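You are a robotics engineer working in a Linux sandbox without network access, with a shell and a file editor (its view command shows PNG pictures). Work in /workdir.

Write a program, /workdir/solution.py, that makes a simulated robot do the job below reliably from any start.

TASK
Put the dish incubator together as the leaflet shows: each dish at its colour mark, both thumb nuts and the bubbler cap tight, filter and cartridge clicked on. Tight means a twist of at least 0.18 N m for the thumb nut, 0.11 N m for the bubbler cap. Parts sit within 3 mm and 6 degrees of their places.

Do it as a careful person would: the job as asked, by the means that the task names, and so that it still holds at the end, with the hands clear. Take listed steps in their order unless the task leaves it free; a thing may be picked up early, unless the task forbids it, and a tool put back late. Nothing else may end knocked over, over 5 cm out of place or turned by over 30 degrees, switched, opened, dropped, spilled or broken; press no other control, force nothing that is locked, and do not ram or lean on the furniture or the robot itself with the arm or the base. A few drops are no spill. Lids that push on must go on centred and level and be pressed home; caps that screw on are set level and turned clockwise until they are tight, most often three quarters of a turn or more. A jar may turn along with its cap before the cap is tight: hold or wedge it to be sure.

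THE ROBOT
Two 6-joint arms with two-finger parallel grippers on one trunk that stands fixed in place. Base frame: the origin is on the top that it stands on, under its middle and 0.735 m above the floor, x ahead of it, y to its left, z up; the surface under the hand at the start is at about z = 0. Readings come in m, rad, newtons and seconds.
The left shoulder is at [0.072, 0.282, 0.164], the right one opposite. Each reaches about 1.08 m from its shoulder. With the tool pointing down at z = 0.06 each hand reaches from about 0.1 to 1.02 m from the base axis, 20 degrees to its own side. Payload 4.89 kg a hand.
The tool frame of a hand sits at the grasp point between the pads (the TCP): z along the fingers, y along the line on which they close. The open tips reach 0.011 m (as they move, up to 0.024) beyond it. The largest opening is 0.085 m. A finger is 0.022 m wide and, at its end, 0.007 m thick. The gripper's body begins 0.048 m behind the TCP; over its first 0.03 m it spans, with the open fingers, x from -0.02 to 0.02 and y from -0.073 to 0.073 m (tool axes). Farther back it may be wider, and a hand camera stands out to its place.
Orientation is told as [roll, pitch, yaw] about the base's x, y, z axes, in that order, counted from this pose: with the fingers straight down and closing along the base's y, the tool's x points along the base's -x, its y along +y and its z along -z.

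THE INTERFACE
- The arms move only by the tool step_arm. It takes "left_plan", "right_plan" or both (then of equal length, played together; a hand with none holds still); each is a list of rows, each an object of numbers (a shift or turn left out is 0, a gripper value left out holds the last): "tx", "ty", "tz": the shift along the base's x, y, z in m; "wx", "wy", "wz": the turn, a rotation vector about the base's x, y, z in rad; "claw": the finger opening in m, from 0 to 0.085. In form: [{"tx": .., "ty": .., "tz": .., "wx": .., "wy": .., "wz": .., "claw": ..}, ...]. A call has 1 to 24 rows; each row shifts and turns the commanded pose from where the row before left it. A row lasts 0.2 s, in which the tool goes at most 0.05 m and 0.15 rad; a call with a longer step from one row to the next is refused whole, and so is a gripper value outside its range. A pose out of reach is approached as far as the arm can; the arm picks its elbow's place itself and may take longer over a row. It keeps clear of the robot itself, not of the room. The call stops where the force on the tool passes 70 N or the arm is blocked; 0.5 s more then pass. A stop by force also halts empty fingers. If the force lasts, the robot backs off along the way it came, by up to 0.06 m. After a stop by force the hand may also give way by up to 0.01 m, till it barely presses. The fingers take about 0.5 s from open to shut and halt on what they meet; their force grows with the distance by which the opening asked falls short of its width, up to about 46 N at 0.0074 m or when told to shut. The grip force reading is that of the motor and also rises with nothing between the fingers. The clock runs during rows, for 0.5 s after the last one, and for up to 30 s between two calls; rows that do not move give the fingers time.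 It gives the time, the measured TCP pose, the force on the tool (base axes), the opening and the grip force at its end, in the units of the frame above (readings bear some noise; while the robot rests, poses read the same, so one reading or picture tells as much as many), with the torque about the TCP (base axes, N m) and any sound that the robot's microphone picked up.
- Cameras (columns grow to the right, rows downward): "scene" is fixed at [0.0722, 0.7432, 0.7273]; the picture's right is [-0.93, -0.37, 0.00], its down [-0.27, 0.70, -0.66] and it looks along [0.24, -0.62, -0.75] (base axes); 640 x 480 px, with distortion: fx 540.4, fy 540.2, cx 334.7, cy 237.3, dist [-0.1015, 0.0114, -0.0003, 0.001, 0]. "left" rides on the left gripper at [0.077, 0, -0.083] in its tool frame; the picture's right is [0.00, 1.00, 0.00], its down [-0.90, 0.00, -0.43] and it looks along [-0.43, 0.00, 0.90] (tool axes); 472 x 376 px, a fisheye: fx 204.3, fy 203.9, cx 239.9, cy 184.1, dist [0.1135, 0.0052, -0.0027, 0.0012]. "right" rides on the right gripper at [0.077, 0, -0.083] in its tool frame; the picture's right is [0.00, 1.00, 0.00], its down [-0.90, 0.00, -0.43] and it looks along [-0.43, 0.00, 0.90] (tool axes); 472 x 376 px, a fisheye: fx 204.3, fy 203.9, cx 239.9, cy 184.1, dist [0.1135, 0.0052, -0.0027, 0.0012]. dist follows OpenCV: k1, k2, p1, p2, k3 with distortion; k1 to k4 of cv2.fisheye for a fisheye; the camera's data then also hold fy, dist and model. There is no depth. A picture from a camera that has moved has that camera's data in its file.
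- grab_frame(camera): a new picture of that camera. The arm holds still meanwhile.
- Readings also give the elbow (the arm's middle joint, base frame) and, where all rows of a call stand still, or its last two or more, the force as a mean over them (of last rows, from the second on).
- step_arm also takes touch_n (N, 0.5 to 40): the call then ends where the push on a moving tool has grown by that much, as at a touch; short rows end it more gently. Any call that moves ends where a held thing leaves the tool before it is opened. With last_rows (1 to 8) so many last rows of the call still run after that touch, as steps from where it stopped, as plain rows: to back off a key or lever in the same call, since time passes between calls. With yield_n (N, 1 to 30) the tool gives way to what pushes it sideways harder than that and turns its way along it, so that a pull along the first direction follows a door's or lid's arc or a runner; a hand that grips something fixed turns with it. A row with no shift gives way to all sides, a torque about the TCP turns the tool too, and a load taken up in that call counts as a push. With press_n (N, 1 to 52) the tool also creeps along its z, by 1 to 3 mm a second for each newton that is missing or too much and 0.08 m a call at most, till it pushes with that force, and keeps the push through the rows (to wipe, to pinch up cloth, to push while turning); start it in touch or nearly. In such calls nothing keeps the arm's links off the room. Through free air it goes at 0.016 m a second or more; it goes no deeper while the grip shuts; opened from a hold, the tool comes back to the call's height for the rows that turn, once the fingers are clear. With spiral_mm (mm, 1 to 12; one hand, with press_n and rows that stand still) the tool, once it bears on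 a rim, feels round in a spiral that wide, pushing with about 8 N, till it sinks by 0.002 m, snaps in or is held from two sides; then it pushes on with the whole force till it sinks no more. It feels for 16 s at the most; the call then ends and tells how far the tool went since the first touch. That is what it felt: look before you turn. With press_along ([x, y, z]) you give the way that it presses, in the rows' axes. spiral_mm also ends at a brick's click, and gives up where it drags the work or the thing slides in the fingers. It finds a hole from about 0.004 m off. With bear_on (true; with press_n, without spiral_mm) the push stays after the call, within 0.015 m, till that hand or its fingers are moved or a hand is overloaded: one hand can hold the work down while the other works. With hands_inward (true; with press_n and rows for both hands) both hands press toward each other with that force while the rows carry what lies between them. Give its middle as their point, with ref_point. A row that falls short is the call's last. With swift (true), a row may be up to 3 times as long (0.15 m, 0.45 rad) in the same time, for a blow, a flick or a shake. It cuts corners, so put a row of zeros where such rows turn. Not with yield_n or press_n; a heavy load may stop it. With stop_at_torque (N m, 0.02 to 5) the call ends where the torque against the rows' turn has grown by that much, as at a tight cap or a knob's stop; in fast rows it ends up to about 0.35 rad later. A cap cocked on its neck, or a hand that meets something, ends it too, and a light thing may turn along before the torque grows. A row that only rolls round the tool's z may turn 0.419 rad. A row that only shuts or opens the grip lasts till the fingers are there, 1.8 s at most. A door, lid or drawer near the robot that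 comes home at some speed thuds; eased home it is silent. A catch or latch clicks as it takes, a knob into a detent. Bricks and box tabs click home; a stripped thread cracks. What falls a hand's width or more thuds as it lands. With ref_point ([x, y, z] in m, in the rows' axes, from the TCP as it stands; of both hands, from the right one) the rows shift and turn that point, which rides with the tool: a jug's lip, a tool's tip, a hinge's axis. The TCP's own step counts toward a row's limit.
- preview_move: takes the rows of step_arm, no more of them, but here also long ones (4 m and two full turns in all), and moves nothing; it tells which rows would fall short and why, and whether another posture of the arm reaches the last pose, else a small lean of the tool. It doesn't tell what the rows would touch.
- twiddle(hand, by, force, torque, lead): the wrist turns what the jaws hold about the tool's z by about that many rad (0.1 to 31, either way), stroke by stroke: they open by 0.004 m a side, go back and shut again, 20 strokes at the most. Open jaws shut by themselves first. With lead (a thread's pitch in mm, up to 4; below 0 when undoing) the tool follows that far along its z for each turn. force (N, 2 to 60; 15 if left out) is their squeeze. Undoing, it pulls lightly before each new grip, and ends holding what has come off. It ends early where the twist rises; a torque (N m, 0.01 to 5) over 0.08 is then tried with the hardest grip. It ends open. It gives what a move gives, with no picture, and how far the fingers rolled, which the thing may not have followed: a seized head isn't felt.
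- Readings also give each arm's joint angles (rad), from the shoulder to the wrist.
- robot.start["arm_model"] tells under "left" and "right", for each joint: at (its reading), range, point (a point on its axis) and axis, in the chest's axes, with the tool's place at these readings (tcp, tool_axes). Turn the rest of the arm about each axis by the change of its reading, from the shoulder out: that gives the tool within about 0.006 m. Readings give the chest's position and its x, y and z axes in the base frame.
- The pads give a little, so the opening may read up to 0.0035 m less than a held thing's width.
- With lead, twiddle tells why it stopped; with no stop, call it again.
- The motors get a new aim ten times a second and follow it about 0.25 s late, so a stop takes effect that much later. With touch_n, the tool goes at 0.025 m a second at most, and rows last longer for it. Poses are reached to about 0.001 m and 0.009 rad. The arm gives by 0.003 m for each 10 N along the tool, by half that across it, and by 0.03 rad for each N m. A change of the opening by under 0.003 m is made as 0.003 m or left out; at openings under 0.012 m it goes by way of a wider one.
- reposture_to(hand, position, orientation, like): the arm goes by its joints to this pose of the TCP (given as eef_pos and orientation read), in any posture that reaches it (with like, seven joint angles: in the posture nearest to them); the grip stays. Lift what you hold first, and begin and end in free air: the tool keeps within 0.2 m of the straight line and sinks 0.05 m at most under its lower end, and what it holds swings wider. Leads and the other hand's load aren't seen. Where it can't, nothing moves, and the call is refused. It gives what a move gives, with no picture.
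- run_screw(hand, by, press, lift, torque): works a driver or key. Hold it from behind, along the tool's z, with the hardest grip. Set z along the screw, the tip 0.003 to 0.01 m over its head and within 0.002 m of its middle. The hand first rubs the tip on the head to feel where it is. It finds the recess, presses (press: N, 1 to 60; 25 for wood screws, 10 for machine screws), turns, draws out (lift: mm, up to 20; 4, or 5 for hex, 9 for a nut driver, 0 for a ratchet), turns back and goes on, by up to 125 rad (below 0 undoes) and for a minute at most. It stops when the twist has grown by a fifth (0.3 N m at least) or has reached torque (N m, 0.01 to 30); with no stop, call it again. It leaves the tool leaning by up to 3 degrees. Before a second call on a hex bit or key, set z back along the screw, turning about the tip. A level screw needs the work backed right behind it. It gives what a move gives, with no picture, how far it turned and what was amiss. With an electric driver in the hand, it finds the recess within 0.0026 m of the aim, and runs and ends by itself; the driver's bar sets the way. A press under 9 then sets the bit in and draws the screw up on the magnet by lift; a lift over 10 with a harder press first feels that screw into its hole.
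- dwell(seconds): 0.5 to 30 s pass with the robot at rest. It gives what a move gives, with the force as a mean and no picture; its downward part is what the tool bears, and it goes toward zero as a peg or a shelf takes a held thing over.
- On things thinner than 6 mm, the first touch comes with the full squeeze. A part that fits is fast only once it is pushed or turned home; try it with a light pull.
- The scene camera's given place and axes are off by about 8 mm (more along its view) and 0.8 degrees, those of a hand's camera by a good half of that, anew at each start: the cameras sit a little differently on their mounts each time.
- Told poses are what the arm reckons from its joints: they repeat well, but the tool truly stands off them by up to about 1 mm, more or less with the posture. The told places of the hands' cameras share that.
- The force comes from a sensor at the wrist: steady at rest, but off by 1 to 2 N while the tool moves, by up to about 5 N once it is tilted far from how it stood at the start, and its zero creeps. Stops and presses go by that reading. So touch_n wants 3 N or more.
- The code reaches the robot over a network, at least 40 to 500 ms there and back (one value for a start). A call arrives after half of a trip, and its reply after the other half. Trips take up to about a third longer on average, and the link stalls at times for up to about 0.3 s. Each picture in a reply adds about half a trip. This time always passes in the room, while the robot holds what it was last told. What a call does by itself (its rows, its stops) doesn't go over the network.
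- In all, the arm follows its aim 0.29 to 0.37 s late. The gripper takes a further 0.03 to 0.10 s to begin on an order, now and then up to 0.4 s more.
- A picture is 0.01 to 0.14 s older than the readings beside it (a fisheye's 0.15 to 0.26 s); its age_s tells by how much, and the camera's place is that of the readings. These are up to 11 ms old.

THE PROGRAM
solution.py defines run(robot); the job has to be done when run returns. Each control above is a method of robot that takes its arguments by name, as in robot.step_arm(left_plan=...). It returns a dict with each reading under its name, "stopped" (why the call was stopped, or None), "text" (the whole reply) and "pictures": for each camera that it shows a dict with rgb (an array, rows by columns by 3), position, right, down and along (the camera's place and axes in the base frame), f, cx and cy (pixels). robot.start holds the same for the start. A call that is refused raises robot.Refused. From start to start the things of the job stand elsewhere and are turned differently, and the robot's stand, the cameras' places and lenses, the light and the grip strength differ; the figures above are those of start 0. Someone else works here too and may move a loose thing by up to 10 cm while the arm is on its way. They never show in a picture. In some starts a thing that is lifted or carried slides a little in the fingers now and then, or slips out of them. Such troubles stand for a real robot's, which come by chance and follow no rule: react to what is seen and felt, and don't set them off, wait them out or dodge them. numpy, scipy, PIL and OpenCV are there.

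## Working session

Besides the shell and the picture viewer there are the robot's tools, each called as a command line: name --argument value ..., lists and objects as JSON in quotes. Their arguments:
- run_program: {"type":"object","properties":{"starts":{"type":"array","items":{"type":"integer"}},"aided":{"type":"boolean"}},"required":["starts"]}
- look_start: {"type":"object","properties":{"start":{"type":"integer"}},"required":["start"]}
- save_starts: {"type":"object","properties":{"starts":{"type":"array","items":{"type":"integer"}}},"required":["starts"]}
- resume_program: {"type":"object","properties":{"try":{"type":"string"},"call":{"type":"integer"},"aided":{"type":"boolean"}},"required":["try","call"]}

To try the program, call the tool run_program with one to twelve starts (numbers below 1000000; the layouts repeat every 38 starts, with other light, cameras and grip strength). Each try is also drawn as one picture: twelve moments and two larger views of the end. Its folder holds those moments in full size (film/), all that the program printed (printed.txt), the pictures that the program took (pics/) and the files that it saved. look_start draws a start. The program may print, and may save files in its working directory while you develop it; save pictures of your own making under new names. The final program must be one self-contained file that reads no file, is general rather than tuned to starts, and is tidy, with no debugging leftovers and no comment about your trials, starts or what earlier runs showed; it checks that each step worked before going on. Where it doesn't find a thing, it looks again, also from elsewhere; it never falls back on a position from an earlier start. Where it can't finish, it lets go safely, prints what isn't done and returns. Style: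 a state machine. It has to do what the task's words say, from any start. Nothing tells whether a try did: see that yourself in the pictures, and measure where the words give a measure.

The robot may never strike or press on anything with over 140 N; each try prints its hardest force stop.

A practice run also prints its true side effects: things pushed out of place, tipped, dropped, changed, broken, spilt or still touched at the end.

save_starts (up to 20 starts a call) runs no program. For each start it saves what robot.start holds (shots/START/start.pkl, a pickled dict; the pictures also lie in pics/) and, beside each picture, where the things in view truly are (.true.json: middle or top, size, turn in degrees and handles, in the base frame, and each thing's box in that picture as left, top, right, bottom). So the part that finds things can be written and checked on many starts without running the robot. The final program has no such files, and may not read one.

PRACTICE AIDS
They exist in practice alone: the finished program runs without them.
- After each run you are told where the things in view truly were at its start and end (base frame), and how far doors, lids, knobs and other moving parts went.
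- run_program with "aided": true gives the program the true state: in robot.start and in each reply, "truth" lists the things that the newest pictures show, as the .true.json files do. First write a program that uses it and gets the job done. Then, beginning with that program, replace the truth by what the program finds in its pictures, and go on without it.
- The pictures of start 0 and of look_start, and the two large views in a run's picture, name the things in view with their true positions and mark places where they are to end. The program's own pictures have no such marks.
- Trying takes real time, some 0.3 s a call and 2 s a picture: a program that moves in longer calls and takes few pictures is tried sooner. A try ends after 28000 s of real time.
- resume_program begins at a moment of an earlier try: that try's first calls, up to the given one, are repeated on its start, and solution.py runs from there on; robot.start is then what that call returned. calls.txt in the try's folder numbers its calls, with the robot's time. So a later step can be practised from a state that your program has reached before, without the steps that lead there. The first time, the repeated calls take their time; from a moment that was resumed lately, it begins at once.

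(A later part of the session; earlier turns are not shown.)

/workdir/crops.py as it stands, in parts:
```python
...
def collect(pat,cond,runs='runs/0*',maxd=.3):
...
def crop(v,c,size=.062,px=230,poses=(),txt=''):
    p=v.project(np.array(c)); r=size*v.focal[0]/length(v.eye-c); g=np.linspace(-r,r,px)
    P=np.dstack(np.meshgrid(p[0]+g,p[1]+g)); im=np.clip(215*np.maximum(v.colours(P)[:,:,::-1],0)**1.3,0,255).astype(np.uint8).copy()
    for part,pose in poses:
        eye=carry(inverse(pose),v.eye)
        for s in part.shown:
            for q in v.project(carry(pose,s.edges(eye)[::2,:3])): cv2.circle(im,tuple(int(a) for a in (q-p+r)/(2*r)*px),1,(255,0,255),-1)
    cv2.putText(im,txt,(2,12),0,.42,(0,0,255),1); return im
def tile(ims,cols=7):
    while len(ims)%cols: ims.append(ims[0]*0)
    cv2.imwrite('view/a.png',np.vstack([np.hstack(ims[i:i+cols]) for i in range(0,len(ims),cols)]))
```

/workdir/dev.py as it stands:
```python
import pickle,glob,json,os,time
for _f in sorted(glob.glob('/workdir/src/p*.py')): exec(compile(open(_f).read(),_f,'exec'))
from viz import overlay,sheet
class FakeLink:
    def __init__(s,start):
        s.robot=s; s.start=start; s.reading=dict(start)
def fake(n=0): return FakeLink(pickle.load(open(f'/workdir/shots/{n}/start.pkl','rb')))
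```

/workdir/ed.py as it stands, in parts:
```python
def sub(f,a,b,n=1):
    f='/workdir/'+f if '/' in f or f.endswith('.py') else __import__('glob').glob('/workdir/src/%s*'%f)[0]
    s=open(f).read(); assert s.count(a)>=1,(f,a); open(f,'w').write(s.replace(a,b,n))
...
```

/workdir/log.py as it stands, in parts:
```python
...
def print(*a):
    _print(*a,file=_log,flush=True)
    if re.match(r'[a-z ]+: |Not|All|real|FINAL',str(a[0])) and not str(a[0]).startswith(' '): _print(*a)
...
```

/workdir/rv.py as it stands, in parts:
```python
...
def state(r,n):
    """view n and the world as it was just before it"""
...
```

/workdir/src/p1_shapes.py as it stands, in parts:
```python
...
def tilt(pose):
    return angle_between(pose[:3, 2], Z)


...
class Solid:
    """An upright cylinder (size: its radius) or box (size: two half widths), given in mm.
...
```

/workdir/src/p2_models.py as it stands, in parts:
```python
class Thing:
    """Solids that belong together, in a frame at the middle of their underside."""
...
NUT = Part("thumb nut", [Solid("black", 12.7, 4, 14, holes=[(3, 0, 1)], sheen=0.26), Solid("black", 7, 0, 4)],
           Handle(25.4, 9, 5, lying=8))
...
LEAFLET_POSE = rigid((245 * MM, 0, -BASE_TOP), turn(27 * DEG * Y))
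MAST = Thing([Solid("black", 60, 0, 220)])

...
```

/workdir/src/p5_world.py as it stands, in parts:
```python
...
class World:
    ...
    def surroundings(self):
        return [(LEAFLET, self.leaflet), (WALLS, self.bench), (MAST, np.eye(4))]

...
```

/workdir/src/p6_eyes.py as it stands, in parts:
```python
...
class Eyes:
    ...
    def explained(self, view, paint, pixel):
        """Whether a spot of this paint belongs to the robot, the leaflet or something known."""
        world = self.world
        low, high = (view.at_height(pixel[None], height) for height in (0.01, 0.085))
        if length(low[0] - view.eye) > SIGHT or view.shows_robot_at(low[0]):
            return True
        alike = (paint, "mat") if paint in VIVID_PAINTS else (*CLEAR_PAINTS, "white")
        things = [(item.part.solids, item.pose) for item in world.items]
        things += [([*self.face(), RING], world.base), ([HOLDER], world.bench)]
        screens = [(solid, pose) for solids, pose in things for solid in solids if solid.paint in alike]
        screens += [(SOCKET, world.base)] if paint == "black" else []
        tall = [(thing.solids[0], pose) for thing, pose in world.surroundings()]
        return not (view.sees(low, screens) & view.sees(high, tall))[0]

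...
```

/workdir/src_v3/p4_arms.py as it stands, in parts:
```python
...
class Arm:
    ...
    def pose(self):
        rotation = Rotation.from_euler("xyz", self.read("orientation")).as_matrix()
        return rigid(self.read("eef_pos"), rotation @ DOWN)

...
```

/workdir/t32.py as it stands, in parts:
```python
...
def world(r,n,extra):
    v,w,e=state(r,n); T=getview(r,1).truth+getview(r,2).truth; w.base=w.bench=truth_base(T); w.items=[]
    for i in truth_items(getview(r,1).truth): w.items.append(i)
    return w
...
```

```bash
cd /workdir && cat src/p3_vision.py; cat log.py; cat build.sh; cat t32.py; cat t33.py
```

```text
# ---------------------------------------------------------------- pictures

CLEAR_PAINTS = ("glass", "water")
BLENDS_WITH = {"black": ("hand", "mat"), "water": ("board",)}
VIVID_PAINTS = (*COLOURS, "black", "water")


def ramp(value, low, high):
    return np.clip((value - low) / (high - low), 0, 1)


def likeness(paint, colours, sheen=0.0):
    """How far white-balanced colours look like this paint, from 0 to 1. A sheen makes black look grey."""
    red, green, blue = np.moveaxis(colours, -1, 0)
    top, low = colours.max(-1), colours.min(-1)
    scale = top + 0.06
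    if paint == "red":
        return ramp((red - np.maximum(green, blue)) / scale, 0.28, 0.42)
    if paint == "green":
        return ramp((green - np.maximum(red, blue)) / scale, 0.10, 0.22)
    if paint == "blue":
        return ramp((blue - red) / scale, 0.25, 0.40) * ramp((blue - green) / scale, 0.08, 0.18)
    if paint == "yellow":
        return ramp((np.minimum(red, green) - blue) / scale, 0.17, 0.30)
    tint = (blue - red) / scale
    if paint == "black":
        grey = ramp(top, 0.55, 0.42) * ramp((top - low) / scale, 0.13, 0.07)
        shining = ramp(top - sheen, 0.55, 0.42) * ramp((top - low) / scale, 0.07, 0.04)
        return np.maximum.reduce([ramp(top, 0.2, 0.12), grey, shining])
    if paint == "water":
        return ramp(top, 0.3, 0.4) * ramp(tint, 0.05, 0.11) * ramp(tint, 0.45, 0.35)
    if paint == "board":
        return ramp(top, 0.2, 0.3) * ramp(tint, 0.04, 0.09)
    if paint == "mat":
        return ramp(top, 0.62, 0.45) * ramp(top - low, 0.16, 0.09)
    if paint == "white":
        return ramp(top, 0.3, 0.5) * ramp(tint, 0.12, 0.05) * ramp((top - low) / scale, 0.25, 0.15)
    return ramp(top, 0.3, 0.5) * ramp(tint, -0.04, 0.0) * ramp((top - low) / scale, 0.42, 0.32)


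class Camera:
    """What has been learnt about a hand's camera: its mount's error and its white."""

    def __init__(self):
        self.error = np.zeros(9)  # shift, turn, then scale and centre of the lens
        self.white = None


class View:
    """One picture from a hand's camera."""

    def __init__(self, picture, camera, tool, opening, body=np.zeros((0, 4))):
        self.picture, self.camera, self.tool, self.body = picture, camera, tool, body
        axes = np.array([picture["right"], picture["down"], picture["along"]], float).T
        self.told = rigid(picture["position"], turn(rotvec(axes)))
        self.fingers = [(solid, tool) for solid in finger_solids(opening)]
        rgb = np.asarray(picture["rgb"], np.float32)
        if camera.white is None:
            camera.white = self.bench_white(rgb)
        self.image = rgb / camera.white
        self.recalibrate()

    @staticmethod
    def bench_white(rgb):
        pixels = rgb[:len(rgb) // 2].reshape(-1, 3)
        level = pixels.min(1)
        low, high = np.percentile(level, [72, 92])
        return np.median(pixels[(level >= low) & (level <= high)], axis=0).astype(np.float32)

    def recalibrate(self):
        error, picture = self.camera.error, self.picture
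        self.pose = self.told @ rigid(error[:3], turn(error[3:6]))
        self.eye = self.pose[:3, 3]
        self.focal = np.array([picture["f"], picture["fy"]]) * (1 + error[6])
        self.middle = np.array([picture["cx"], picture["cy"]]) - 0.5 + error[7:9] * picture["f"]

    def bend(self, angle):
        return angle * np.polyval([*self.picture["dist"][::-1], 1], angle ** 2)

    def project(self, points):
        local = (points - self.eye) @ self.pose[:3, :3]
        off_axis = length(local[..., :2]) + 1e-12
        bent = self.bend(np.arctan2(off_axis, local[..., 2]))
        return local[..., :2] * (bent / off_axis)[..., None] * self.focal + self.middle

    def ray(self, pixels):
        flat = (pixels - self.middle) / self.focal
        angles = np.linspace(0, 1.4, 200)
        angle = np.interp(length(flat), self.bend(angles), angles)[..., None]
        return np.concatenate([unit(flat) * np.sin(angle), np.cos(angle)], -1) @ self.pose[:3, :3].T

    def at_height(self, pixels, height):
        rays = self.ray(pixels)
        return self.eye + rays * ((height - self.eye[2]) / np.minimum(rays[..., 2:], -0.05))

    def in_frame(self, pixels, margin=4):
        size = np.array(self.image.shape[1::-1])
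        inside = ((pixels > margin) & (pixels < size - 1 - margin)).all(-1)
        return inside & (length(pixels - self.middle) < 0.51 * size[0] - margin)

    def colours(self, pixels):
        grid = pixels.reshape(len(pixels), -1, 2).astype(np.float32)
        sampled = cv2.remap(self.image, grid, None, cv2.INTER_CUBIC, borderMode=cv2.BORDER_REPLICATE)
        return sampled.reshape(*pixels.shape[:-1], 3)

    def paint_at(self, paint, points, sheen=0.0):
        return likeness(paint, self.colours(self.project(points)), sheen)

    def behind(self, points, screens):
        hidden = np.zeros(len(points), bool)
        for solid, pose in screens:
            back = inverse(pose)
            hidden |= solid.hides(carry(back, points), carry(back, self.eye))
        return hidden

    def sees(self, points, screens=()):
        """Which points are in the picture and not behind the fingers or a screen."""
        return self.in_frame(self.project(points)) & ~self.behind(points, [*self.fingers, *screens])

    def blends(self, points, paint, screens):
        """Which points are seen against something of this paint."""
        alike = (paint, *BLENDS_WITH.get(paint, ()))
        backdrop = [screen for screen in [*self.fingers, *screens] if screen[0].paint in alike]
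        return self.behind(2 * points - self.eye, backdrop)

    def off_sight_line(self, points, target):
        """How far points are from the line between the eye and target."""
        way, offsets = target - self.eye, points - self.eye
        return length(offsets - np.clip(offsets @ way / (way @ way), 0, 1)[..., None] * way)

    def may_matter(self, screen, part, pose):
        """Whether a screen may be in front of the part or right behind it."""
        solid, place = screen
        gap = self.off_sight_line(carry(place, solid.centre), 2 * carry(pose, part.middle) - self.eye)
        return gap < 1.5 * part.bound + length(solid.half)

    def shows_robot_at(self, point):
        return (self.off_sight_line(self.body[:, :3], point) < self.body[:, 3]).any()


# ---------------------------------------------------------------- fitting models to pictures

PIXEL_NOISE = 0.8


class Edges:
    """A model's edge points in one view, each matched with an edge of the picture."""

    def __init__(self, solids, pose, view, reach, screens=()):
        eye = carry(inverse(pose), view.eye)
        groups = [solid.edges(eye) for solid in solids]
        owner = np.repeat(np.arange(len(solids)), [len(group) for group in groups])
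        rows = np.vstack(groups)
        lifted = rows[:, :3] + 0.1 * MM * unit(eye - rows[:, :3])
        due = np.where(rows[:, 9], 0.1, np.where(rows[:, 10], 0.7, 1.0))
        for index, solid in enumerate(solids):
            if solid.paint == "glass":
                due[owner == index] *= 0.4
            if solid.paint not in CLEAR_PAINTS:
                due[(owner != index) & solid.hides(lifted, eye)] = 0
        seen = (due > 0) & view.sees(carry(pose, lifted), screens)
        beside = carry(pose, rows[:, :3] + 2 * MM * unit(rows[:, 6:9]))
        for index, solid in enumerate(solids):
            outline = seen & (owner == index) & ~rows[:, 9:].any(1)
            if solid.paint in VIVID_PAINTS and outline.any():
                due[outline] *= ~view.blends(beside[outline], solid.paint, screens)
        seen &= due > 0
        self.view, self.owner, self.local = view, owner[seen], rows[seen, :3]
        self.due, self.due_hidden, self.leak = due[seen], due[~seen].sum(), 0
        self.normal, self.target, self.weight = np.zeros((0, 2)), np.zeros((0, 2)), np.zeros(0)
        if seen.any():
            self.match(solids, pose, rows[seen], reach)

    def match(self, solids, pose, rows, reach):
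        """Search across each edge for the nearest step out of the solid's paint."""
        view = self.view
        pixels = view.project(carry(pose, self.local))
        tangent = unit(view.project(carry(pose, self.local + 0.1 * MM * rows[:, 3:6])) - pixels)
        outward = view.project(carry(pose, self.local + 0.1 * MM * rows[:, 6:9])) - pixels
        normal = tangent[:, ::-1] * (1, -1)
        normal *= np.sign((normal * outward).sum(1) + 1e-12)[:, None]
        pad = 4
        steps = np.arange(-round(2 * reach) - pad, round(2 * reach) + pad + 1) / 2
        line = pixels[:, None] + steps[:, None] * normal[:, None]
        profile = sum(view.colours(line + side * tangent[:, None]) for side in (-0.8, 0, 0.8)) / 3
        slope, level = length(np.gradient(profile ** 2, axis=1)), profile.mean((1, 2))[:, None]
        contrast = np.tanh(length(profile[:, :-2 * pad] - profile[:, 2 * pad:]) / (0.07 + 0.12 * level))
        like = np.zeros_like(slope)
        for index in np.unique(self.owner):
            solid, own = solids[index], self.owner == index
            sheen = np.clip(np.percentile(profile[own, 0], 75) - 0.38, 0, solid.sheen)
            like[own] = likeness(solid.paint, profile[own], sheen)
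            if solid.paint == "water":
                tint = cv2.blur((profile[own, :, 2] - profile[own, :, 0]) / level[own], (5, 1))
                slope[own] = -np.gradient(tint, axis=1)
                contrast[own] = ramp(tint[:, :-2 * pad] - tint[:, 2 * pad:], 0.01, 0.09)
        inner, outer = like[:, :-2 * pad], like[:, 2 * pad:]
        before, peak, after = (slope[:, pad + k:slope.shape[1] - pad + k] for k in (-1, 0, 1))
        crease, hole = rows[:, 9:10] > 0, rows[:, 10:11] > 0
        vivid = np.array([solid.paint in VIVID_PAINTS for solid in solids])[self.owner, None] & ~crease & ~hole
        merit = contrast * inner * np.where(crease, outer, 1 - np.where(vivid, 0.8, 0.4) * outer)
        self.leak = (like[:, -1:] * vivid).sum()
        merit *= (peak >= before) & (peak > after)
        steps = steps[pad:-pad]
        best = np.arange(len(rows)), (merit * np.exp(-0.5 * (steps / reach) ** 2)).argmax(1)
        curve = np.minimum(before - 2 * peak + after, -1e-9)[best]
        offset = steps[best[1]] + np.clip(0.25 * (before - after)[best] / curve, -0.25, 0.25)
        self.normal, self.target, self.weight = normal, pixels + offset[:, None] * normal, merit[best]

    def misses(self, pose):
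        """Distances in pixels from the model's edge points to their matches."""
        return ((self.view.project(carry(pose, self.local)) - self.target) * self.normal).sum(1)


def solve_step(misses, weight, offset, sigma, scale):
    """One robust Gauss-Newton step on offset, which is expected to be within sigma of zero."""
    now = misses(offset)
    slopes = np.stack([misses(offset + 1e-5 * axis) - now for axis in np.eye(len(offset))], 1) / 1e-5
    weight = weight / (1 + (now / scale) ** 2) / PIXEL_NOISE ** 2
    information = slopes.T @ (slopes * weight[:, None]) + np.diag(sigma ** -2.0)
    return offset - np.linalg.solve(information, slopes.T @ (weight * now) + offset / sigma ** 2)


def fit(solids, pose, views, sigma, reaches=(6, 4, 3, 2, 1.5, 1.5), screens=(), frame=np.eye(3)):
    """Move a model onto its edges in the views. Returns its pose and the share of edges matched.

    sigma tells how sure the given pose is: three shifts and three turns along frame's axes.
    With nine more values, the error of the views' camera is fitted as well.
    """
    pivot, camera = carry(pose, solids[0].centre), views[0].camera
    known_error = camera.error

    def moved(offset):
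        if len(offset) > 6:
            camera.error = known_error + offset[6:]
            for view in views:
                view.recalibrate()
        return rigid(pivot + frame @ offset[:3], turn(frame @ offset[3:6])) @ shifted(pose, -pivot)

    def misses(offset):
        placed = moved(offset)
        return np.concatenate([edges.misses(placed) for edges in found])

    offset = np.zeros(len(sigma))
    for reach in reaches:
        found = [Edges(solids, moved(offset), view, reach, screens) for view in views]
        weight = np.concatenate([edges.weight for edges in found])
        if len(weight) < 8:
            return pose, 0.0
        for scale in (reach / 2, reach / 4):
            offset = solve_step(misses, weight, offset, np.asarray(sigma), scale)
    due, hidden = np.concatenate([edges.due for edges in found]), sum(edges.due_hidden for edges in found)
    matched = due @ (weight * np.exp(-0.5 * (misses(offset) / PIXEL_NOISE) ** 2)) - sum(edges.leak for edges in found)
    return moved(offset), min(matched / due.sum(), (matched + 0.4 * hidden) / (due.sum() + hidden))


def appearance(part, pose, view, screens):
    """How much of the part's near side is in sight, and how much of that has the part's paints."""
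    eye, facing, seen, painted = carry(inverse(pose), view.eye), 0, 1e-9, 0
    for solid, (points, normals) in zip(part.shown, part.skins):
        points = points + 0.1 * MM * normals
        weight = np.maximum((unit(eye - points) * normals).sum(1), 0) ** 2
        for other in part.shown:
            if other is not solid and other.paint != "glass":
                weight[other.hides(points, eye)] = 0
        points = carry(pose, points)
        facing += weight.sum()
        weight *= view.sees(points, screens)
        seen += weight.sum()
        painted += weight @ view.paint_at(solid.paint, points, solid.sheen)
    return seen / facing, painted / seen


# ======== dev logging only
import pickle, time, re
np.set_printoptions(precision=1, suppress=True, linewidth=200)
NAMES={'dish plate':PLATE,'chamber cover':COVER,'thumb nut':NUT,'humidifier bottle':BOTTLE,'bubbler cap':CAP,'gas filter':FILTER,'carbon cartridge':CARTRIDGE,**{c+' culture dish':DISHES[c] for c in COLOURS}}
_print=print; _log=open('log.txt','w')
def print(*a):
    _print(*a,file=_log,flush=True)
    if re.match(r'[a-z ]+: |Not|All|real|FINAL',str(a[0])) and not str(a[0]).startswith(' '): _print(*a)
class D: n=0; truth=None; job=None; calls=0; state=''; saved=0; t0=time.time()
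MOST_TROUBLES=5
def save_state(j):
    w=j.world; its=w.items
    pickle.dump(dict(calls=D.calls,n=D.n,base=w.base,bench=w.bench,shift=w.leaflet_shift,marks=j.eyes.marks,arm=j.arm.side,
        cams=[(a.camera.error,a.camera.white) for a in j.arms],model=j.link.robot.start['arm_model'],
        items=[(i.part.name,i.pose,i.seated) for i in its],steps=[(its.index(s.item) if s.item else None,s.done,s.turns) for s in j.steps]),open('s%03d.pkl'%D.calls,'wb'))
def vs_truth(part,pose):
    best=None
    for t in D.truth or []:
        if NAMES.get(t['name']) is part:
            d=carry(pose,Z*t['size'][2]/2)-np.array(t['centre'])
            if best is None or length(d)<length(best[0]): best=(d,t)
    if best is None: return '-'
    d,t=best
    yaw=wrap(heading(pose)-t['yaw']*DEG,np.pi/2)/DEG if part.sides and t['tilt']<45 else 0
    return 'err%s tilt %d/%d yaw %.0f'%(d/MM,round(tilt(pose)/DEG),t['tilt'],yaw)
def base_vs_truth(w):
    for t in D.truth or []:
        if 'base' in t['name']: return 'base%s'%((carry(w.base,(0,-.002,0))-t['centre'])[:2]/MM)
    return ''
_call=Link.call
def call(self,control,**a):
    r=_call(self,control,**a); D.calls+=1
    if control=='grab_frame':
        D.truth=r.get('truth')
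    elif control!='preview_move':
        extra=[re.sub('; the commanded pose.*','',l)[:150] for l in r['text'].split('\n') if not l.startswith(('left','right','chest','t:','truth','hardest','stops so','strokes','head pan'))]
        extra=[l for l in extra if 'changed by as much' not in l]
        if extra: print('     .',control,extra,'z %.1f'%(D.job.arm.pose[2,3]/MM))
    return r
Link.call=call
_pic=Arm.picture
def picture(self,other):
    v=_pic(self,other); j=D.job; w=j.world; v.n=D.n
    pic=dict(v.picture); pic['rgb']=cv2.imencode('.png',pic['rgb'])[1]
    parts=[*dict.fromkeys(KIT)]
    pickle.dump(dict(pic=pic,truth=D.truth,tool=v.tool,opening=self.opening,side=self.side,label=D.state,body=v.body,error=self.camera.error,white=self.camera.white,
        base=w.base,bench=w.bench,shift=w.leaflet_shift,marks=j.eyes.marks,items=[(i.part.name,i.pose,i.seated,i.distance,getattr(i.view,'n',None)) for i in w.items],
        part=j.step and j.step.part.name,hold=j.grasp and j.grasp.hold),open('v%03d.pkl'%D.n,'wb')); D.n+=1
    return v
Arm.picture=picture
def logged(name):
    f=getattr(Job,name)
    def g(self):
        D.job=self; D.state=name; t=time.process_time(); n=D.n
        if name=='choose' and D.calls!=D.saved: D.saved=D.calls; save_state(self)
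        try: return f(self)
        finally:
            s,gr,x=self.step,self.grasp,''
            if name=='survey': x='missing %s %s cam %s'%([p.name for p in self.world.missing()],self.eyes.marks,[(a.camera.error[:3]/MM) for a in self.arms])
            if name=='plan' and gr: x='%s lean %.0f/%.0f gap %.1f/%.1f aside %s'%(gr.arm.side,*(length(yaw_and_lean(p.tool)[1])/DEG for p in (gr.pick,gr.place)),gr.pick.gap/MM,gr.place.gap/MM,gr.aside)
            if name=='approach': x=vs_truth(s.part,gr.item.pose)
            if name=='grip': x='w %.1f'%(gr.arm.opening/MM)
            if name=='deliver': x='hold %s %s'%(vs_truth(s.part,gr.arm.pose@gr.hold),base_vs_truth(self.world))
            if name!='choose': print('%-8s %-11s c%d v%d t%.0f r%.0f cpu%.1f'%(name,s and s.part.name,D.calls,n,self.link.reading['t'],time.time()-D.t0,time.process_time()-t),x)
    setattr(Job,name,g)
for _n in 'survey choose seek inspect plan approach grip deliver seat put_aside check screw click recover give_up finish'.split(): logged(_n)
_st=Eyes.settle
def settle(self,item,view,sigma,*a):
    p=item.pose; q,m=self.judge(item.part,p,[view],self.screens(item),sigma); r=_st(self,item,view,sigma,*a)
    print('     settle %s m %.2f d%s a%.1f'%(item.part.name,m,(q-p)[:3,3]/MM,item.part.apart(q,p)[1]/DEG),vs_truth(item.part,q),base_vs_truth(self.world)); return r
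Eyes.settle=settle
_feel=Arm.feel
def feel(self,goal,force=4,step=1.2*MM):
    r=_feel(self,goal,force,step)
    if D.state=='seat' and force==4: print('     feel',r,(self.pose-D.job.grasp.place.tool)[:3,3]/MM,'F',self.read('contact_force'))
    return r
Arm.feel=feel
_run=run
def run(robot):
    t=time.time(); _run(robot); verdict(); print('real %.0f s, calls %d, pictures %d'%(time.time()-t,D.calls,D.n))
def verdict():
    j=D.job; T=[]
    if D.truth is None: return
    for side in ('left','right','scene'): T+=j.link.call('grab_frame',camera=side)['truth']
    b=[t for t in T if t['name']=='incubator base']
    if not b: return
    R=turn(Z*(b[0]['yaw']+90)*DEG); R=turn(Z*heading(j.world.base)); p=np.array(b[0]['centre'])+R@(0,.002,0); p[2]=.048; j.world.base=rigid(p,R); out=[]
    for s in j.steps:
        D.truth=T; r=vs_truth(s.part,s.nominal(j.world)); print('     final',s.part.name,r)
        v=[float(x) for x in re.findall(r'-?[0-9.]+',r)] if r!='-' else [99]*6
        if length(np.array(v[:3]))>2.2 or v[4]>2 or abs(v[5])>3: out.append((s.part.name,r))
    print('FINAL off:',out)
#!/bin/bash
# usage: build.sh [extra dev files appended after the sources]
cd /workdir && cat src/p*.py "$@" > solution.py && python3 -m py_compile solution.py && wc -l solution.py
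from rv import *
def world(r,n,extra):
    v,w,e=state(r,n); T=getview(r,1).truth+getview(r,2).truth; w.base=w.bench=truth_base(T); w.items=[]
    for i in truth_items(getview(r,1).truth): w.items.append(i)
    return w
def rep(w,it,goal):
    for name in ('grasps','detours'):
        t=time.time(); G=list(itertools.islice(getattr(w,name)(it,goal,w.arms),3))
        print(it.part.name,name,['%s w%.0f lean %.0f/%.0f gap %.1f'%(g.arm.side,g.handle.width/MM,*(length(yaw_and_lean(p.tool)[1])/DEG for p in (g.pick,g.place)),g.pick.gap/MM)+(' route' if w.route(g.arm,g.arm.rest,g.pick.tool,g.pick.opening) else ' NOROUTE')+(' on' if w.route(g.arm,g.pick.tool,g.place.tool,g.handle.width,g) else ' NOON') for g in G],round(time.time()-t,1))
if __name__=='__main__':
  for r,ax in (('025_start53',None),('026_start108',156)):
    w=world(r,2,0); it=w.loose(BOTTLE)[0]
    if ax: R=turn(Z*ax*DEG)@turn(Y*90*DEG); it.pose=rigid(np.array([.095,-.559,.0172])-R[:,2]*.034,R)
    rep(w,it,w.on_base(SOCKET_PLACE))
  w=world('027_start83',2,0); it=w.loose(NUT)[-1]
  for ax in (171,81,-9,-99):
    R=turn(Z*ax*DEG)@turn(Y*90*DEG); it.pose=rigid(np.array([.178,-.298,.0127])-R[:,2]*.007,R); print(ax,carry(inverse(w.base),it.key)/MM); rep(w,it,w.on_base(STUD_PLACES[0],.044))
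from t32 import *
from crops import crop,tile
def why(w,it,handle,leans,slide=0):
  pose=it.pose
  n=it.part.sides or 18
  if n>4 and tilt(pose)>.2: pose=rigid(pose[:3,3],level_across(pose[:3,2]))
  for arm in w.arms:
    for lean in leans:
        hold=handle.hold(lean*DEG,tilt(it.pose),slide)
        for k in range(n):
            tool=pose@rigid(rotation=turn(k*2*np.pi/n*Z))@inverse(hold)
            if abs(tool[2,1])>.3 or angle_between(tool[:3,2],-Z)>62*DEG: continue
            shut=carry(tool,hand_points(handle.width)); rows=[]
            for rise in (0,HOVER,2*HOVER):
                t=shifted(tool,rise*Z); inner,outer,room=arm.links(t); hand=np.c_[shut[::5]+rise*Z,np.zeros(len(shut[::5]))]; o=w.other(arm); mv=np.vstack([hand,outer])
                rows.append([room,gap_between(hand,inner)-.03,gap_between(mv,np.vstack(o.links(o.rest)[:2]))-.012,w.gaps(mv[:,:3],w.surroundings(),mv[:,3]).min()-.012,w.gaps(outer[:,:3],w.obstacles(),outer[:,3]).min()-.015,w.gaps(shut,w.obstacles(it)).min()])
            r=np.min(rows,0)
            if r.min()>-.03: print(arm.side,lean,'wrist bearing %.0f'%(np.arctan2(-tool[1,2],-tool[0,2])/DEG),'lim/self/other/surr/obst/hand',np.round(r/MM),np.argmin(rows,0))
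if __name__=='__main__':
  w=world('025_start53',2,0); why(w,w.loose(BOTTLE)[0],BOTTLE.handle,(-60,-45,-30,-15,0,15,30,45,60))
  w=world('027_start83',2,0); it=w.loose(NUT)[-1]
  for ax in (171,-9):
    R=turn(Z*ax*DEG)@turn(Y*90*DEG); it.pose=rigid(np.array([.178,-.298,.0127])-R[:,2]*.007,R); print(ax); why(w,it,NUT.handle,(-90,-45,45,90))
  v=getview('027_start83',1); tile([crop(v,(.178,-.298,.013),.04,400),crop(v,(.286,-.328,.038),.06,400),crop(getview('025_start53',1),(0,0,.1),.16,400),crop(getview('025_start53',0),(0,0,.1),.16,400)],4)
```

```bash
cd /workdir && cat ed.py && python3 - <<'E'
from ed import *
sub('p2','MAST = Thing([Solid("black", 60, 0, 220)])','''MAST = Thing([Solid("black", 50, 0, 60), Solid("black", 36, 60, 85), Solid("black", (72, 28), 82, 108, (-30, 0)),
              Solid("black", 22, 108, 900, (-6, 0))])''')
sub('p6','tall = [(thing.solids[0], pose) for thing, pose in world.surroundings()]','tall = [(solid, pose) for thing, pose in world.surroundings() for solid in thing.solids]')
E
./build.sh; sed -i 's/^  v=getview(.027_start83.,1); tile.*//' t33.py; python3 t33.py; python3 t32.py
```

```text
def sub(f,a,b,n=1):
    f='/workdir/'+f if '/' in f or f.endswith('.py') else __import__('glob').glob('/workdir/src/%s*'%f)[0]
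    s=open(f).read(); assert s.count(a)>=1,(f,a); open(f,'w').write(s.replace(a,b,n))
def between(f,a,b,new):
    f=__import__('glob').glob('/workdir/src/%s*'%f)[0] if not f.endswith('.py') else '/workdir/'+f
    s=open(f).read(); i=s.index(a); j=s.index(b,i) if b else len(s); open(f,'w').write(s[:i]+new+s[j:])
1995 solution.py
right -60 wrist bearing 118 lim/self/other/surr/obst/hand [ -8.  40. 241.  15.  45.   4.] [0 2 0 0 0 0]
right 60 wrist bearing 118 lim/self/other/surr/obst/hand [148.  39. 241.  15.  45.  32.] [0 2 0 0 0 0]
171
left -90 wrist bearing 171 lim/self/other/surr/obst/hand [145. 404.   7.  14.  45.  -3.] [2 2 1 0 0 0]
left 90 wrist bearing -99 lim/self/other/surr/obst/hand [145. 405. -22.  14.  45.  -3.] [2 2 0 0 0 0]
-9
left -90 wrist bearing -9 lim/self/other/surr/obst/hand [145. 405. -21.  14.  45.  -3.] [2 2 0 0 0 0]
left -45 wrist bearing -9 lim/self/other/surr/obst/hand [ 58. 315.  61.  43. -17. -13.] [2 2 2 2 0 0]
left 45 wrist bearing -9 lim/self/other/surr/obst/hand [ 58. 325.  59.  43. -17. -12.] [2 2 2 2 0 0]
left 90 wrist bearing 81 lim/self/other/surr/obst/hand [145. 404.   9.  14.  45.  -3.] [2 2 1 0 0 0]
right -45 wrist bearing -9 lim/self/other/surr/obst/hand [ 84.   7. 432.  39. -17. -13.] [0 2 2 2 0 0]
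bottle grasps [] 0.3
bottle detours [] 0.3
bottle grasps [] 0.0
bottle detours ['right w34 lean 30/30 gap 5.5 route on', 'right w34 lean 30/30 gap 5.5 route on', 'right w34 lean 30/30 gap 5.5 route on'] 5.8
171 [   7.3 -397.4  -35.3]
thumb nut grasps [] 0.1
thumb nut detours [] 0.1
81 [   9.2 -395.2  -35.3]
thumb nut grasps ['left w25 lean 30/60 gap 2.4 route on', 'left w25 lean 30/60 gap 2.4 route on', 'left w25 lean 30/60 gap 4.6 route on'] 0.8
thumb nut detours [] 3.0
-9 [  11.3 -397.1  -35.3]
thumb nut grasps [] 0.1
thumb nut detours [] 0.1
-99 [   9.4 -399.2  -35.3]
thumb nut grasps [] 0.2
thumb nut detours [] 0.7
```

```bash
cd /workdir && cat rv.py crops.py; ls runs/ | tr '\n' ' '; ls runs/027_start83 | tr '\n' ' '
```

```text
from dev import *
exec(open('/workdir/truthworld.py').read())
np.set_printoptions(precision=1,suppress=True,linewidth=200)
BYNAME={p.name:p for p in KIT}
def rd(r): return glob.glob('/workdir/runs/%s*'%r)[0] if not r.startswith('/') else r
def getview(r,n):
    x=pickle.load(open(rd(r)+'/v%03d.pkl'%n,'rb')); pic=dict(x['pic']); pic['rgb']=cv2.imdecode(pic['rgb'],1)
    c=Camera(); c.error=x['error']; c.white=x['white']; v=View(pic,c,x['tool'],x['opening'],x['body']); v.x=x; v.n=n; v.truth=x['truth']; v.label=x['label']
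    return v
def state(r,n):
    """view n and the world as it was just before it"""
    v=getview(r,n); x=v.x; L=fake(0); w=World([Arm(L,'left'),Arm(L,'right')]); w.base,w.bench,w.leaflet_shift=x['base'],x['bench'],x['shift']
    for a in w.arms: L.reading[a.side+'_eef_pos']=a.rest[:3,3]
    e=Eyes(w); e.marks=x['marks']
    for name,pose,seated,dist,vn in x['items']:
        it=Item(BYNAME[name],pose); it.seated=seated; it.distance=dist
        if vn is not None and dist<NEAR: it.view=getview(r,vn)
        w.items.append(it)
    return v,w,e
def full(v): return np.clip(225*np.maximum(v.image[:,:,::-1],0)**0.8,0,255).astype(np.uint8)[::-1,::-1].copy()
def show(r,ns,cols=3,items=True,out='/workdir/view/a.png'):
    ims=[]
    for n in ns:
        v=getview(r,n); im=cv2.resize(full(v)[::-1,::-1].copy(),None,fx=1.3,fy=1.3,interpolation=cv2.INTER_CUBIC)
        try: its=getview(r,n+1).x['items']
        except Exception: its=v.x['items']
        for name,pose,seated,dist,vn in its if items else []:
            eye=carry(inverse(pose),v.eye)
            for s in BYNAME[name].shown:
                for p in v.project(carry(pose,s.edges(eye)[::2,:3])):
                    if np.abs(p).max()<2000: cv2.circle(im,tuple(int(c) for c in (p+.5)*1.3),0,(255,0,255),-1)
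        im=im[::-1,::-1].copy(); cv2.putText(im,'%d %s %s'%(n,v.label,v.x['part']),(5,20),0,.6,(0,0,255),2); ims.append(im)
    while len(ims)%cols: ims.append(ims[0]*0)
    cv2.imwrite(out,np.vstack([np.hstack(ims[i:i+cols]) for i in range(0,len(ims),cols)]))
def vs(part,pose,T):
    best=None
    for t in T or []:
        if NAMES.get(t['name']) is part:
            d=carry(pose,Z*t['size'][2]/2)-np.array(t['centre'])
            if best is None or length(d)<length(best[0]): best=(d,t)
    if best is None: return '-'
    return 'err%s tilt %d/%d'%(best[0]/MM,round(tilt(pose)/DEG),best[1]['tilt'])
if __name__=='__main__':
    import sys; show(sys.argv[1],[int(a) for a in sys.argv[2:]],cols=min(3,len(sys.argv)-2),items=not os.environ.get('RAW'))
from rv import *
import sys,re
def collect(pat,cond,runs='runs/0*',maxd=.3):
    out=[]
    for f in sorted(glob.glob(runs+'/v*.pkl')):
        x=pickle.load(open(f,'rb'))
        if 'items' not in x or 'white' not in x or x.get('base') is None: continue
        for t in x['truth'] or []:
            if re.search(pat,t['name']) and cond(t):
                d=length(np.array(x['pic']['position'])-t['centre'])
                if d<maxd: out.append((f.split('/')[1],int(f[-7:-4]),float(d),t,np.array(x['tool'])))
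    keep=[]
    for o in out:
        if not any(k[0]==o[0] and np.allclose(k[4],o[4],atol=.02) and k[3]['centre']==o[3]['centre'] for k in keep): keep.append(o)
    return keep
def crop(v,c,size=.062,px=230,poses=(),txt=''):
    p=v.project(np.array(c)); r=size*v.focal[0]/length(v.eye-c); g=np.linspace(-r,r,px)
    P=np.dstack(np.meshgrid(p[0]+g,p[1]+g)); im=np.clip(215*np.maximum(v.colours(P)[:,:,::-1],0)**1.3,0,255).astype(np.uint8).copy()
    for part,pose in poses:
        eye=carry(inverse(pose),v.eye)
        for s in part.shown:
            for q in v.project(carry(pose,s.edges(eye)[::2,:3])): cv2.circle(im,tuple(int(a) for a in (q-p+r)/(2*r)*px),1,(255,0,255),-1)
    cv2.putText(im,txt,(2,12),0,.42,(0,0,255),1); return im
def tile(ims,cols=7):
    while len(ims)%cols: ims.append(ims[0]*0)
    cv2.imwrite('view/a.png',np.vstack([np.hstack(ims[i:i+cols]) for i in range(0,len(ims),cols)]))
002_start1 004_start0 005_start0 006_start0 007_start2 008_start2 009_start0 010_start0 011_start0 012_start0 013_start0 014_start0 015_start0 016_start0 017_start39 017_start49 017_start70 018_start38 018_start40 018_start41 018_start42 018_start43 018_start44 018_start45 018_start46 018_start47 018_start48 018_start50 018_start51 019_start0 020_start0 021_start0 021_start3 022_start0 022_start3 022_start4 022_start6 023_start3 024_start0 024_start3 025_start52 025_start53 025_start54 025_start55 025_start56 025_start57 025_start58 025_start59 025_start60 025_start61 025_start62 025_start63 026_start108 026_start64 026_start65 026_start66 026_start67 026_start68 026_start69 026_start71 026_start72 026_start73 026_start74 026_start75 027_start103 027_start104 027_start106 027_start111 027_start76 027_start77 027_start81 027_start83 027_start85 027_start87 027_start88 027_start90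 calls.txt film film.png log.txt pics printed.txt solution.py v000.pkl v001.pkl v002.pkl v003.pkl v004.pkl v005.pkl v006.pkl v007.pkl v008.pkl v009.pkl v010.pkl v011.pkl v012.pkl v013.pkl v014.pkl v015.pkl v016.pkl v017.pkl v018.pkl v019.pkl v020.pkl v021.pkl v022.pkl v023.pkl v024.pkl v025.pkl v026.pkl v027.pkl v028.pkl v029.pkl 
```

```bash
cd /workdir && cat > t34.py <<'E'
from crops import *
C=collect('thumb nut',lambda t:t['tilt']>30,maxd=.45)
print([(c[0],c[1],round(c[2],2),c[3]['centre'],c[3]['yaw'],c[3]['tilt']) for c in C])
ims=[]
for c in C[:10]:
    v,w,e=state(c[0],c[1]); ims.append(crop(v,c[3]['centre'],.05,300,txt='%s %d'%c[:2]))
    for i in w.items:
        if i.part is NUT and tilt(i.pose)>.3: print(c[:2],i.pose[:3,3],i.pose[:3,2]*100)
tile(ims,5)
E
python3 t34.py
```

```text
[('027_start85', 6, 0.42, [0.222, -0.339, 0.011], -47.0, 44), ('027_start85', 15, 0.44, [0.222, -0.338, 0.011], -47.0, 44), ('027_start85', 17, 0.26, [0.222, -0.338, 0.011], -47.0, 44), ('027_start85', 18, 0.27, [0.222, -0.338, 0.011], -47.0, 44), ('027_start85', 21, 0.31, [0.222, -0.338, 0.011], -47.0, 44), ('027_start85', 24, 0.27, [0.222, -0.338, 0.011], -47.0, 44), ('027_start85', 27, 0.33, [0.222, -0.339, 0.011], -47.0, 44), ('027_start85', 33, 0.21, [0.222, -0.339, 0.011], -47.0, 44), ('027_start85', 36, 0.19, [0.222, -0.339, 0.011], -47.0, 43), ('027_start85', 37, 0.19, [0.222, -0.339, 0.011], -47.0, 43)]
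('027_start85', 15) [ 0.2 -0.3  0. ] [12.8 99.2  0. ]
('027_start85', 17) [ 0.2 -0.3  0. ] [12.8 99.2  0. ]
('027_start85', 18) [ 0.2 -0.3  0. ] [28.3 95.9 -0. ]
('027_start85', 21) [ 0.2 -0.3  0. ] [-17.3 -41.9  89.1]
('027_start85', 24) [ 0.2 -0.3  0. ] [-17.3 -41.9  89.1]
('027_start85', 27) [ 0.2 -0.3  0. ] [-17.3 -41.9  89.1]
('027_start85', 33) [ 0.2 -0.3  0. ] [-17.3 -41.9  89.1]
('027_start85', 36) [ 0.2 -0.3  0. ] [-17.3 -41.9  89.1]
('027_start85', 37) [ 0.2 -0.3  0. ] [ -8.8 -66.5  74.2]
```

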